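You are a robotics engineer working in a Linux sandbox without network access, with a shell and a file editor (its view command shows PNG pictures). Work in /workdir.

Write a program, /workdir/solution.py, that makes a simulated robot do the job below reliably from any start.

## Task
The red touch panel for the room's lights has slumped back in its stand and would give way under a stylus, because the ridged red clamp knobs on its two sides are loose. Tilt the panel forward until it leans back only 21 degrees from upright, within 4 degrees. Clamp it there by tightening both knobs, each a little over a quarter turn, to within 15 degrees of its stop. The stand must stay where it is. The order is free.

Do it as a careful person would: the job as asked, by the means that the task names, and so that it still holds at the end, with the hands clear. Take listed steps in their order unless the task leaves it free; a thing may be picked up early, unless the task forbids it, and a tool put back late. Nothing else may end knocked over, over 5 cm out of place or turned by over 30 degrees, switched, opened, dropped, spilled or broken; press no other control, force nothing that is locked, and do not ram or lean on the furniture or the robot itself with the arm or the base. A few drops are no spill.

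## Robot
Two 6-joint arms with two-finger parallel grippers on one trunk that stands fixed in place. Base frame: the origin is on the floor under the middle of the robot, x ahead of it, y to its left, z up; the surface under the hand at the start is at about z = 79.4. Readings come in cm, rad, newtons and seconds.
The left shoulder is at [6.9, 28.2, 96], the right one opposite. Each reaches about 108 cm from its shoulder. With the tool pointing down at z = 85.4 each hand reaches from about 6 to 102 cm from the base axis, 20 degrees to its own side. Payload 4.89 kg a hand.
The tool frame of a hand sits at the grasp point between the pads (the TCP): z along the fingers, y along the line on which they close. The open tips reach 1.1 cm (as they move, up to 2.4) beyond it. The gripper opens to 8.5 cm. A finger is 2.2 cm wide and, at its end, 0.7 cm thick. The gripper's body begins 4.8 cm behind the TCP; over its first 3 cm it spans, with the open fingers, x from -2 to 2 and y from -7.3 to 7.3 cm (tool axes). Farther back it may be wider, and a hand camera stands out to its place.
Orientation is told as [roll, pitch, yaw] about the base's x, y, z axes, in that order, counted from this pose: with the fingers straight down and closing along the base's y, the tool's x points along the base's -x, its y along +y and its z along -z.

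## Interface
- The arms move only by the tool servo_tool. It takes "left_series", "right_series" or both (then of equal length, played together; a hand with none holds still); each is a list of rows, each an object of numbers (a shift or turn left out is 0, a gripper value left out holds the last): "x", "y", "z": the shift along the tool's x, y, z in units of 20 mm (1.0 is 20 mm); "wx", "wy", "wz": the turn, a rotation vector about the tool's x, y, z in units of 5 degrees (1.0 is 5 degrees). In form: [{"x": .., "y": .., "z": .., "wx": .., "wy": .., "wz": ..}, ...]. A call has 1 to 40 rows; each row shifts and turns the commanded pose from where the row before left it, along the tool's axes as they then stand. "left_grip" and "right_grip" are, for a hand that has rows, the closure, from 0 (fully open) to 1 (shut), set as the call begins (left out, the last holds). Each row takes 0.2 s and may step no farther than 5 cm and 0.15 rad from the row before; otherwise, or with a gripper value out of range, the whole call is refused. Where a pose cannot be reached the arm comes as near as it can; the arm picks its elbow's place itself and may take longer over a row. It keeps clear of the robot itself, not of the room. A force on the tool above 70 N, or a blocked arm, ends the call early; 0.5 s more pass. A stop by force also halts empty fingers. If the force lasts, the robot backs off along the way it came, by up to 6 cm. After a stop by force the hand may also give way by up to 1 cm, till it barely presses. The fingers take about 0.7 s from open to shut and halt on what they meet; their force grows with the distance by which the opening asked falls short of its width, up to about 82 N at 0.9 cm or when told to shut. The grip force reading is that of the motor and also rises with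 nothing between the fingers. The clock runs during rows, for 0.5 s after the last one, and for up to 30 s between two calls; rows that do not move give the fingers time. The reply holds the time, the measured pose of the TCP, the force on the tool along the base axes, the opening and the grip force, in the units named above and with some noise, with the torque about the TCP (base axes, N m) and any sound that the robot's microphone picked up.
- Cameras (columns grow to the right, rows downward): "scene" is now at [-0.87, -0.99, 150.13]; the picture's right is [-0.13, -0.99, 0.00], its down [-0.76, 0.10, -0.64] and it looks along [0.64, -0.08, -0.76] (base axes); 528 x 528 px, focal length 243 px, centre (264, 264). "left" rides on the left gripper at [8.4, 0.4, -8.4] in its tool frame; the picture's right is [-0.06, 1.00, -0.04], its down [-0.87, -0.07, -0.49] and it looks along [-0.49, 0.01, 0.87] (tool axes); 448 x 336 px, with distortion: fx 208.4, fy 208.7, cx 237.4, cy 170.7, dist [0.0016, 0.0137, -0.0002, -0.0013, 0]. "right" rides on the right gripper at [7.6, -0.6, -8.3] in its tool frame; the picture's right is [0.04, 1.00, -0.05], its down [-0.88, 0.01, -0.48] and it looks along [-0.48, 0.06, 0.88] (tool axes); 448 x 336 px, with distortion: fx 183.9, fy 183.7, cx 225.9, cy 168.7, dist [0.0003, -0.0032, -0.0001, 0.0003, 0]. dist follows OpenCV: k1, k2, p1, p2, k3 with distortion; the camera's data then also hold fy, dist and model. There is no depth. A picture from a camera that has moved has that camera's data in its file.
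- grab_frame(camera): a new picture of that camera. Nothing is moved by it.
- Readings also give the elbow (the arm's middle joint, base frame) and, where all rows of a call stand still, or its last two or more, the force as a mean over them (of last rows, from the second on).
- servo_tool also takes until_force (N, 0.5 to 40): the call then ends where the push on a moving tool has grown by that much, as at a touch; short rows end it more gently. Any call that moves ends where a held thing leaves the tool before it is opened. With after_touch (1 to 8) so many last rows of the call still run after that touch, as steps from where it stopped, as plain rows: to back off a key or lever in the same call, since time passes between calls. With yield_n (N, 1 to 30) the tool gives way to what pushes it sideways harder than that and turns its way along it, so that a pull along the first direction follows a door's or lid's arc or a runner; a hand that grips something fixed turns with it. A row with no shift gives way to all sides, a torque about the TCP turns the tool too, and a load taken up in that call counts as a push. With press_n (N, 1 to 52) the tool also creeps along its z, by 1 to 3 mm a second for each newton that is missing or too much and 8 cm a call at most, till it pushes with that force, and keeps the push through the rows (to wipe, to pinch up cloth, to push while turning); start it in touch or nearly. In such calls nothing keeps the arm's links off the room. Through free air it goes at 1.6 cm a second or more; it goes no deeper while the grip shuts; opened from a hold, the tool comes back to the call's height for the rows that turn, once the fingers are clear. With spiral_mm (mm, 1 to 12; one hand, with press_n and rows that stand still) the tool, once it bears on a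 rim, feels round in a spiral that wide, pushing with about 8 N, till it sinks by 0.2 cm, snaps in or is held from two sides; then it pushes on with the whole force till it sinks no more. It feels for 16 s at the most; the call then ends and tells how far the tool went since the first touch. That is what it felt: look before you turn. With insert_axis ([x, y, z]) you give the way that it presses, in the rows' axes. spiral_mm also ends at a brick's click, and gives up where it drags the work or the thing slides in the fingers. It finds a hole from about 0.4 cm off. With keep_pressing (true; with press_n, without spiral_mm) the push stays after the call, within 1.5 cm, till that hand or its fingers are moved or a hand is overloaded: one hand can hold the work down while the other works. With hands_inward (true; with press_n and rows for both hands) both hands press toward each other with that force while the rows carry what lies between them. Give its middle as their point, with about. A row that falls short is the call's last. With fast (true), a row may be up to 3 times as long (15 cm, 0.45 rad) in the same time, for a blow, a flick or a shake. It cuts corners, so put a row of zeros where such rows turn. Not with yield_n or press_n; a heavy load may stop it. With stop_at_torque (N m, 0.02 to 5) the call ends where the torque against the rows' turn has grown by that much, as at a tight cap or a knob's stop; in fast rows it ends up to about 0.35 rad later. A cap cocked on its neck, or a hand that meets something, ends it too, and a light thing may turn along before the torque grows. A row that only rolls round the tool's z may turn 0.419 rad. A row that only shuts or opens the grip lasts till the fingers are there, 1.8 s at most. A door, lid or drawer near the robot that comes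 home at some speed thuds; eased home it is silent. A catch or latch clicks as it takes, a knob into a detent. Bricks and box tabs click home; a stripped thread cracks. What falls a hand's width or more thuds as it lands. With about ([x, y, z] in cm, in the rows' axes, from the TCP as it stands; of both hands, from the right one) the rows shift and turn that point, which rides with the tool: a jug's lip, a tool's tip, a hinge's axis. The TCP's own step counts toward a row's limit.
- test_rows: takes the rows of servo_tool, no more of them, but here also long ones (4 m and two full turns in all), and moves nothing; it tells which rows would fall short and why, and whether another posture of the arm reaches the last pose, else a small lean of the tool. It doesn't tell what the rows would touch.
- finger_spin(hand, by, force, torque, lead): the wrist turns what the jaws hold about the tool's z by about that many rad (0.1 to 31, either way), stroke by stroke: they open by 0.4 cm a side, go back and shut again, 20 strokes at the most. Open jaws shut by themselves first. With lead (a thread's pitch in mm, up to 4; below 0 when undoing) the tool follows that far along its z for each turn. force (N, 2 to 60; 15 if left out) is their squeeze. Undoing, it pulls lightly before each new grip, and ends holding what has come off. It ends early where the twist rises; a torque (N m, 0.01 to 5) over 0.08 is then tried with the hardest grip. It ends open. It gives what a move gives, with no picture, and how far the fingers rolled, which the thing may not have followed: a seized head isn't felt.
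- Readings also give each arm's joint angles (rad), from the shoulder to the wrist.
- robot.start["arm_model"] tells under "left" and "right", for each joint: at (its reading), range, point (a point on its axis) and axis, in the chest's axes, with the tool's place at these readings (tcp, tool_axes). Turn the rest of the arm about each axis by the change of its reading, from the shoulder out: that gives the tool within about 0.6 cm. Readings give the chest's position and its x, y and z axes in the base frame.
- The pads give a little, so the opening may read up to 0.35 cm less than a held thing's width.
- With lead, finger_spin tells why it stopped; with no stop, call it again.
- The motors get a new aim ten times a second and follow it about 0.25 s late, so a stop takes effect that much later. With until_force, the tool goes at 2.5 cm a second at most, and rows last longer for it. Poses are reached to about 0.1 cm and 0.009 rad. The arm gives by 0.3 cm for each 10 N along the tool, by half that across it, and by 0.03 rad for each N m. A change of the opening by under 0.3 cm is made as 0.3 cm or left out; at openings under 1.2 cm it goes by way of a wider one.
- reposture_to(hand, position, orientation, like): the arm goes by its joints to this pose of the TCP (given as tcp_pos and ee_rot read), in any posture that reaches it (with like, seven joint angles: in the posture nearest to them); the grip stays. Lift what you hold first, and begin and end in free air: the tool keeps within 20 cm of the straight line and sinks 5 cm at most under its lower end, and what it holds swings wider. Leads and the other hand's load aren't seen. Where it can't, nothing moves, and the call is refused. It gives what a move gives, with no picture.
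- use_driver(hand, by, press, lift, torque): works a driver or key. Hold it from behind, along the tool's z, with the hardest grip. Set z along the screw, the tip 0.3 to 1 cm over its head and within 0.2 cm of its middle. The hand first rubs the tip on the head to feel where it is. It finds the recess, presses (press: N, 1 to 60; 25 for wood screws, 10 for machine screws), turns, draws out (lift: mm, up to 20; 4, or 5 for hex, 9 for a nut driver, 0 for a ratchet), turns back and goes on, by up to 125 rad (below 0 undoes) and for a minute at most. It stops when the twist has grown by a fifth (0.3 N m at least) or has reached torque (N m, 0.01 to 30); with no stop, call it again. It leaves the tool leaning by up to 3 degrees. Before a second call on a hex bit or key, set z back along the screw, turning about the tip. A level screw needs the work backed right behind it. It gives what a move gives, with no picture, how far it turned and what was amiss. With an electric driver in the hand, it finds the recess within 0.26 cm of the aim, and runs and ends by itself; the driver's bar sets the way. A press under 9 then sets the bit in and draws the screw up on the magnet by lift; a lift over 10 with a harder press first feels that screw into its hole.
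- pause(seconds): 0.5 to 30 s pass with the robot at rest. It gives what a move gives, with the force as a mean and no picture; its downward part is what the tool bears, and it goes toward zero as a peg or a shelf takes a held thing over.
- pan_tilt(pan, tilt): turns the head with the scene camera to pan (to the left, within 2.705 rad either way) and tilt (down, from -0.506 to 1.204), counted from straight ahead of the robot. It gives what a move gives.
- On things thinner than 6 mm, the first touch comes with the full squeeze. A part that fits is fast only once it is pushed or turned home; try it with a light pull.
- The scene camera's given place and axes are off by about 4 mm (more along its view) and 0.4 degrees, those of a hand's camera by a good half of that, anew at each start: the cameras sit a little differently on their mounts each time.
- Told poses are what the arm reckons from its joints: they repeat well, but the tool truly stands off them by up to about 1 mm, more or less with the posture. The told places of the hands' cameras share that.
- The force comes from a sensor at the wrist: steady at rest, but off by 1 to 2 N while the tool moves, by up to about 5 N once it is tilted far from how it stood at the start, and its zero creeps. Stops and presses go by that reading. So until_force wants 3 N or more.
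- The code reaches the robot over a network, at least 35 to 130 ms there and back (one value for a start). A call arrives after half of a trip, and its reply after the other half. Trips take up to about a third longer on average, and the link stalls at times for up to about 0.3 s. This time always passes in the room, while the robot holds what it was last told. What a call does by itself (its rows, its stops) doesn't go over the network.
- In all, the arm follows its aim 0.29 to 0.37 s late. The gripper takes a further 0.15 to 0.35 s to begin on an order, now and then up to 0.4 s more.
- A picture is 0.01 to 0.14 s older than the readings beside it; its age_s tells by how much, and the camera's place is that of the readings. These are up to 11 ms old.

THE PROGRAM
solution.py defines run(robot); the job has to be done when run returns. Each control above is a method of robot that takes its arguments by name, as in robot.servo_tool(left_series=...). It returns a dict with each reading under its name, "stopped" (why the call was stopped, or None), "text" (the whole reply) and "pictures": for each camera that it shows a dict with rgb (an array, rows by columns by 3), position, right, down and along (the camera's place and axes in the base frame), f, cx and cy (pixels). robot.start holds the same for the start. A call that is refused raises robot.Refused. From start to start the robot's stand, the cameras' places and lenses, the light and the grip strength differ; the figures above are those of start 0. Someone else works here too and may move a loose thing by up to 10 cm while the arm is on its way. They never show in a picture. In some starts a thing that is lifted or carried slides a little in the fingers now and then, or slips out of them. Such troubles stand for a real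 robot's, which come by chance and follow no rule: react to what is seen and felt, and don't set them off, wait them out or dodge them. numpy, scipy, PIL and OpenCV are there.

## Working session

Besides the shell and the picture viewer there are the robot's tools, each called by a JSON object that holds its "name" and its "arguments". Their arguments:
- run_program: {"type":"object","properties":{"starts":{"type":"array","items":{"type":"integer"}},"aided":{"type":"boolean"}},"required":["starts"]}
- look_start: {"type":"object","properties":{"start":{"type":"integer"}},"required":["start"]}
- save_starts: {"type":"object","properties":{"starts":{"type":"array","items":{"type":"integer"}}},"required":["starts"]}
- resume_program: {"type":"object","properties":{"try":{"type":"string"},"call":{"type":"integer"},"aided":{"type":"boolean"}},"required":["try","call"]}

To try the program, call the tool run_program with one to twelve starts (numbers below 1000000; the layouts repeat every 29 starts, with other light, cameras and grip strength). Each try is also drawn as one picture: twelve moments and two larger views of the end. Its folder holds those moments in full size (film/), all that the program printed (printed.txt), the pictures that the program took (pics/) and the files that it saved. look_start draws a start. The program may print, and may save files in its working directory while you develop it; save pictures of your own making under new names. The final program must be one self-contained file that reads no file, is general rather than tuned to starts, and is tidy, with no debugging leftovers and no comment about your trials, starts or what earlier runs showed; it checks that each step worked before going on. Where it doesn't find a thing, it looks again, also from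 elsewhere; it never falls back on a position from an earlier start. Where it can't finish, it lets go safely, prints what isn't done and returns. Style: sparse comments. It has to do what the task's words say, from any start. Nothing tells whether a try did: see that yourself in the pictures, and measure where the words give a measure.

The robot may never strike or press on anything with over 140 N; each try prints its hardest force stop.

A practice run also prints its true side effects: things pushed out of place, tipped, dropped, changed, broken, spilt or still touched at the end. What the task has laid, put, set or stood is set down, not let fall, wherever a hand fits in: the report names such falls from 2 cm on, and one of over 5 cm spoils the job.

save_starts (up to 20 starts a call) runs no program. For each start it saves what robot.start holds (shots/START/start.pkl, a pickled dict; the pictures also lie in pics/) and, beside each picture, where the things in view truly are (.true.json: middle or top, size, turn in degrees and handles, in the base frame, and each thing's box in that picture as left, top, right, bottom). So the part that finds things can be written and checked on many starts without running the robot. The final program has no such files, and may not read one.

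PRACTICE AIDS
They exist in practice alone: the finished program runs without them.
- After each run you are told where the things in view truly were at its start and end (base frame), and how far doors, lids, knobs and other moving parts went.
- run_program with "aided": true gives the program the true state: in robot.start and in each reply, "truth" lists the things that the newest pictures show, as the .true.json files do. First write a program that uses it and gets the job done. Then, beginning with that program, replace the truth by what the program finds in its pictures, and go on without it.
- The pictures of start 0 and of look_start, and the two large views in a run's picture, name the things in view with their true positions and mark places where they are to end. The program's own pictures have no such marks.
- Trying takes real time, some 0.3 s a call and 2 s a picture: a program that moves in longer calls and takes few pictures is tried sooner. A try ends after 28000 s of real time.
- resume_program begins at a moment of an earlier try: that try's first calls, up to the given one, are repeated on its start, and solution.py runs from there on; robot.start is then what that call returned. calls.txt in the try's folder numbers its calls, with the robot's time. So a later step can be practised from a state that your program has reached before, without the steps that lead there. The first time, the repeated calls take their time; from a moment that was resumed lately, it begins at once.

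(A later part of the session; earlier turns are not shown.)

{"name": "run_program", "arguments": {"starts": [21,23,24,26,27]}}

```text
start 21: the program ran to its end; ended at 225 s after 154 calls; force stops 0; side effects: none; picture: runs/021_start21/film.png
truly, at the start (base frame, cm): touch panel middle [73.3, -1.4, 78.8], turned to 45.0 degrees (shut 21.0, open 50.0); left clamp knob middle [81.7, 3.2, 78.8], turned to 100.0 degrees (shut 0.0, open 120.0); right clamp knob middle [65.1, -6.2, 78.8], turned to 100.0 degrees (shut 0.0, open 120.0); lid middle [86.4, 29.5, 91.9], turned -93.0 degrees; sponge middle [63.2, -32.9, 73.5]; water bottle middle [86.4, 29.5, 82.1], turned -93.0 degrees; stylus middle [67.5, 21.9, 72.2], turned -46.0 degrees; computer mouse middle [75.1, 32.6, 73.7], turned -87.0 degrees; tin lid middle [89.2, 12.8, 78.9], turned -31.0 degrees; tea tin middle [89.2, 12.8, 75.5], turned -31.0 degrees; panel stand middle [73.4, -1.5, 75.9], turned -151.0 degrees; usb lead plug middle [58.2, -61.5, 72.6], turned -93.0 degrees; mouse mat middle [62.3, -61.8, 72.1], turned -93.0 degrees
truly, at the end (base frame, cm): touch panel middle [73.3, -1.5, 78.8], turned to 21.3 degrees (shut 21.0, open 50.0); left clamp knob middle [81.7, 3.2, 78.8], turned to 0.1 degrees (shut 0.0, open 120.0); right clamp knob middle [65.1, -6.4, 78.8], turned to 0.0 degrees (shut 0.0, open 120.0); stylus middle [67.5, 21.9, 72.2], turned -46.0 degrees; panel stand middle [73.4, -1.6, 75.9], turned -150.0 degrees; lid middle [86.4, 29.5, 91.9], turned -93.0 degrees; tin lid middle [89.2, 12.8, 78.9], turned -31.0 degrees; tea tin middle [89.2, 12.8, 75.5], turned -31.0 degrees; water bottle middle [86.4, 29.5, 82.1], turned -93.0 degrees; computer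 mouse middle [75.1, 32.6, 73.7], turned -87.0 degrees; test button middle [96.1, -7.2, 86.3], slid to -0.0 (shut 0.0, open 0.1); sponge middle [63.2, -32.9, 73.5]; sticker middle [96.2, -5.5, 80.1], turned -93.0 degrees
truly, parts that move: touch panel turns from 21 (shut) to 50 (open) degrees: 45 at the start, 21.2 to 45.7 on the way, 21.3 at the end; left clamp knob turns from 0 (shut) to 120 (open) degrees: 100 at the start, -0 to 100.1 on the way, 0.1 at the end; right clamp knob turns from 0 (shut) to 120 (open) degrees: 100 at the start, 0 to 100 on the way, 0 at the end; mute button slides from 0 (shut) to 1 (open) mm: -0 at the start, -0 to -0 on the way, -0 at the end; battery power button slides from 0 (shut) to 1 (open) mm: -0 at the start, -0 to -0 on the way, -0 at the end; test button slides from 0 (shut) to 1 (open) mm: -0 at the start, -0 to -0 on the way, -0 at the end; far dimmer dial turns from -120 (shut) to 120 (open) degrees: 0 at the start, 0 to 0 on the way, 0 at the end
The panel leans 20.8 degrees.
The left knob is at its stop.
The right knob is at its stop.

start 23: the program ran to its end; ended at 234 s after 154 calls; force stops 0; side effects: none; picture: runs/021_start23/film.png
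truly, at the start (base frame, cm): touch panel middle [77.5, -0.6, 87.4], turned to 45.0 degrees (shut 21.0, open 50.0); left clamp knob middle [86.7, 4.7, 87.4], turned to 100.0 degrees (shut 0.0, open 120.0); right clamp knob middle [68.4, -6.2, 87.4], turned to 100.0 degrees (shut 0.0, open 120.0); stylus middle [69.6, 24.3, 80.0], turned -126.0 degrees; computer mouse middle [78.7, 37.4, 81.8], turned -86.0 degrees; sponge middle [68.1, -41.4, 81.4]; water bottle middle [91.3, 34.3, 91.0], turned -92.0 degrees; tin lid middle [94.8, 15.7, 88.5], turned -29.0 degrees; tea tin middle [94.8, 15.7, 84.3], turned -29.0 degrees; panel stand middle [77.5, -0.7, 84.2], turned -149.0 degrees
truly, at the end (base frame, cm): touch panel middle [77.5, -0.8, 87.3], turned to 21.6 degrees (shut 21.0, open 50.0); left clamp knob middle [86.7, 4.7, 87.4], turned to 0.0 degrees (shut 0.0, open 120.0); right clamp knob middle [68.4, -6.4, 87.4], turned to 0.0 degrees (shut 0.0, open 120.0); stylus middle [69.6, 24.3, 80.0], turned -126.0 degrees; panel stand middle [77.5, -0.8, 84.2], turned -149.0 degrees; tin lid middle [94.8, 15.7, 88.5], turned -29.0 degrees; tea tin middle [94.8, 15.7, 84.3], turned -29.0 degrees; water bottle middle [91.3, 34.3, 91.0], turned -92.0 degrees; computer mouse middle [78.7, 37.4, 81.8], turned -86.0 degrees; test button middle [103.0, -6.5, 95.8], slid to -0.0 (shut 0.0, open 0.2); sticker middle [103.0, -4.6, 88.8], turned -92.0 degrees; sponge middle [68.1, -41.4, 81.4]
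truly, parts that move: touch panel turns from 21 (shut) to 50 (open) degrees: 45 at the start, 21.6 to 46.3 on the way, 21.6 at the end; left clamp knob turns from 0 (shut) to 120 (open) degrees: 100 at the start, 0 to 100 on the way, 0 at the end; right clamp knob turns from 0 (shut) to 120 (open) degrees: 100 at the start, -0 to 100 on the way, 0 at the end; battery power button slides from 0 (shut) to 2 (open) mm: -0 at the start, -0 to -0 on the way, -0 at the end; mute button slides from 0 (shut) to 2 (open) mm: -0 at the start, -0 to -0 on the way, -0 at the end; test button slides from 0 (shut) to 2 (open) mm: -0 at the start, -0 to -0 on the way, -0 at the end
The panel leans 21.0 degrees.
The left knob is at its stop.
The right knob is at its stop.

start 24: the program ran to its end; ended at 226 s after 158 calls; force stops 0; side effects: none; picture: runs/021_start24/film.png
truly, at the start (base frame, cm): touch panel middle [78.5, -4.5, 85.5], turned to 45.0 degrees (shut 21.0, open 50.0); left clamp knob middle [87.7, 0.3, 85.5], turned to 100.0 degrees (shut 0.0, open 120.0); right clamp knob middle [69.3, -9.6, 85.5], turned to 100.0 degrees (shut 0.0, open 120.0); lid middle [93.5, 29.0, 99.8], turned -95.0 degrees; sponge middle [65.8, -35.9, 79.6]; stylus middle [70.7, 21.0, 78.2], turned -65.0 degrees; computer mouse middle [81.2, 32.6, 79.9], turned -89.0 degrees; water bottle middle [93.5, 29.0, 89.0], turned -95.0 degrees; tin lid middle [96.1, 10.6, 86.7], turned -32.0 degrees
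truly, at the end (base frame, cm): touch panel middle [78.6, -5.0, 85.4], turned to 20.9 degrees (shut 21.0, open 50.0); left clamp knob middle [87.8, 0.0, 85.5], turned to 0.0 degrees (shut 0.0, open 120.0); right clamp knob middle [69.6, -10.2, 85.5], turned to 0.0 degrees (shut 0.0, open 120.0); stylus middle [70.7, 21.0, 78.2], turned -65.0 degrees; panel stand middle [78.7, -5.0, 82.3], turned -151.0 degrees; tin lid middle [96.1, 10.6, 86.7], turned -32.0 degrees; tea tin middle [96.1, 10.6, 82.5], turned -32.0 degrees; water bottle middle [93.5, 29.0, 89.0], turned -95.0 degrees; computer mouse middle [81.2, 32.6, 79.9], turned -89.0 degrees; sponge middle [65.8, -35.9, 79.6]; test button middle [103.2, -11.4, 93.7], slid to -0.0 (shut 0.0, open 0.2); battery power button middle [103.3, -9.5, 93.7], slid to -0.0 (shut 0.0, open 0.2)
truly, parts that move: touch panel turns from 21 (shut) to 50 (open) degrees: 45 at the start, 20.9 to 45.8 on the way, 20.9 at the end; left clamp knob turns from 0 (shut) to 120 (open) degrees: 100 at the start, -0 to 100.1 on the way, 0 at the end; right clamp knob turns from 0 (shut) to 120 (open) degrees: 100 at the start, 0 to 100.4 on the way, 0 at the end; mute button slides from 0 (shut) to 2 (open) mm: -0 at the start, -0 to -0 on the way, -0 at the end; battery power button slides from 0 (shut) to 2 (open) mm: -0 at the start, -0 to -0 on the way, -0 at the end; test button slides from 0 (shut) to 2 (open) mm: -0 at the start, -0 to -0 on the way, -0 at the end
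The panel leans 20.3 degrees.
The left knob is at its stop.
The right knob is at its stop.

start 26: the program ran to its end; ended at 218 s after 146 calls; force stops 0; side effects: none; picture: runs/021_start26/film.png
truly, at the start (base frame, cm): touch panel middle [75.4, -4.2, 77.1], turned to 45.0 degrees (shut 21.0, open 50.0); left clamp knob middle [83.7, 0.1, 77.2], turned to 100.0 degrees (shut 0.0, open 120.0); right clamp knob middle [67.2, -8.6, 77.2], turned to 100.0 degrees (shut 0.0, open 120.0); lid middle [89.0, 25.5, 89.9], turned -95.0 degrees; sponge middle [60.1, -40.4, 71.9]; computer mouse middle [78.1, 28.8, 72.3], turned -89.0 degrees; stylus middle [69.9, 18.0, 70.7], turned -56.0 degrees; water bottle middle [89.0, 25.5, 80.3], turned -95.0 degrees; insulating tape middle [97.6, -45.0, 75.2], turned -13.0 degrees; panel stand middle [75.4, -4.2, 74.3], turned -152.0 degrees; tin lid middle [91.2, 9.2, 77.5], turned -32.0 degrees; insulating tape middle [97.7, -45.2, 73.3], turned -53.0 degrees; insulating tape middle [97.8, -45.0, 71.4], turned -93.0 degrees; tea tin middle [91.2, 9.2, 74.1], turned -32.0 degrees; mouse mat middle [62.9, -62.5, 70.6], turned -95.0 degrees; usb lead plug middle [58.8, -62.1, 71.1], turned -95.0 degrees
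truly, at the end (base frame, cm): touch panel middle [75.4, -4.4, 77.1], turned to 21.6 degrees (shut 21.0, open 50.0); left clamp knob middle [83.8, -0.2, 77.2], turned to 0.3 degrees (shut 0.0, open 120.0); right clamp knob middle [67.2, -8.7, 77.2], turned to 0.2 degrees (shut 0.0, open 120.0); stylus middle [69.9, 18.0, 70.7], turned -56.0 degrees; panel stand middle [75.4, -4.4, 74.3], turned -153.0 degrees; tin lid middle [91.2, 9.2, 77.5], turned -32.0 degrees; water bottle middle [89.0, 25.5, 80.3], turned -95.0 degrees; computer mouse middle [78.1, 28.8, 72.3], turned -89.0 degrees; tea tin middle [91.2, 9.2, 74.1], turned -32.0 degrees; sticker middle [97.4, -8.8, 78.4], turned -95.0 degrees; sponge middle [60.1, -40.4, 71.9]
truly, parts that move: touch panel turns from 21 (shut) to 50 (open) degrees: 45 at the start, 21.6 to 45.7 on the way, 21.6 at the end; left clamp knob turns from 0 (shut) to 120 (open) degrees: 100 at the start, -0 to 100.2 on the way, 0.3 at the end; right clamp knob turns from 0 (shut) to 120 (open) degrees: 100 at the start, 0 to 100 on the way, 0.2 at the end; mute button slides from 0 (shut) to 1 (open) mm: -0 at the start, -0 to -0 on the way, -0 at the end; battery power button slides from 0 (shut) to 1 (open) mm: -0 at the start, -0 to -0 on the way, -0 at the end; far light head turns from -20 (shut) to 30 (open) degrees: 0 at the start, 0 to 0 on the way, 0 at the end
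The panel leans 20.8 degrees.
The left knob is at its stop.
The right knob is at its stop.

start 27: the program ran to its end; ended at 439 s after 294 calls; force stops 0; side effects: none; picture: runs/021_start27/film.png
truly, at the start (base frame, cm): touch panel middle [74.9, -5.2, 80.1], turned to 45.0 degrees (shut 21.0, open 50.0); left clamp knob middle [83.5, -0.6, 80.1], turned to 100.0 degrees (shut 0.0, open 120.0); right clamp knob middle [66.4, -10.0, 80.1], turned to 100.0 degrees (shut 0.0, open 120.0); sponge middle [60.7, -33.4, 74.7]; stylus middle [68.5, 18.3, 73.3], turned -39.0 degrees; lid middle [88.6, 26.2, 93.5], turned -94.0 degrees; computer mouse middle [77.1, 29.4, 75.0], turned -88.0 degrees; panel stand middle [74.9, -5.2, 77.2], turned -151.0 degrees; water bottle middle [88.6, 26.2, 83.4], turned -94.0 degrees; tin lid middle [91.2, 9.1, 80.7], turned -31.0 degrees
truly, at the end (base frame, cm): touch panel middle [74.9, -5.2, 80.1], turned to 20.9 degrees (shut 21.0, open 50.0); left clamp knob middle [83.6, -0.8, 80.1], turned to 0.1 degrees (shut 0.0, open 120.0); right clamp knob middle [66.3, -9.9, 80.1], turned to 0.1 degrees (shut 0.0, open 120.0); stylus middle [68.5, 18.3, 73.3], turned -39.0 degrees; panel stand middle [74.9, -5.3, 77.2], turned -152.0 degrees; tin lid middle [91.2, 9.1, 80.7], turned -31.0 degrees; tea tin middle [91.2, 9.1, 77.0], turned -31.0 degrees; water bottle middle [88.6, 26.2, 83.4], turned -94.0 degrees; computer mouse middle [77.1, 29.4, 75.0], turned -88.0 degrees; sponge middle [60.7, -33.4, 74.7]
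truly, parts that move: touch panel turns from 21 (shut) to 50 (open) degrees: 45 at the start, 20.9 to 45 on the way, 20.9 at the end; left clamp knob turns from 0 (shut) to 120 (open) degrees: 100 at the start, -0 to 100 on the way, 0.1 at the end; right clamp knob turns from 0 (shut) to 120 (open) degrees: 100 at the start, -0 to 100 on the way, 0.1 at the end; battery power button slides from 0 (shut) to 1 (open) mm: -0 at the start, -0 to -0 on the way, -0 at the end
The panel leans 20.5 degrees.
The left knob is as tight as the pads can turn it; not confirmed: its stop was not felt.
The right knob is as tight as the pads can turn it; not confirmed: its stop was not felt.
```

View /workdir/runs/020_start22/film.png

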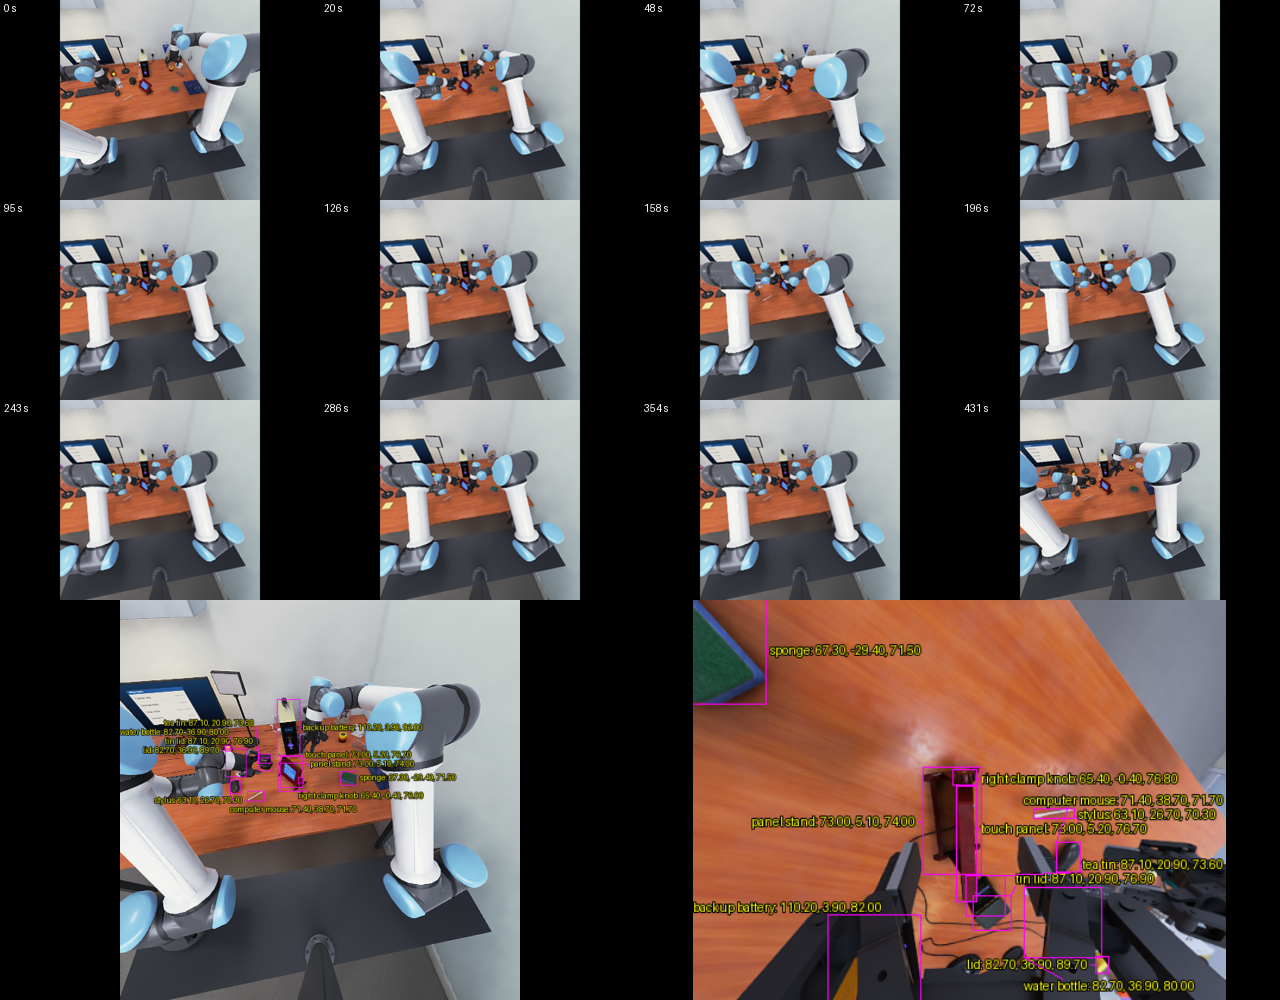

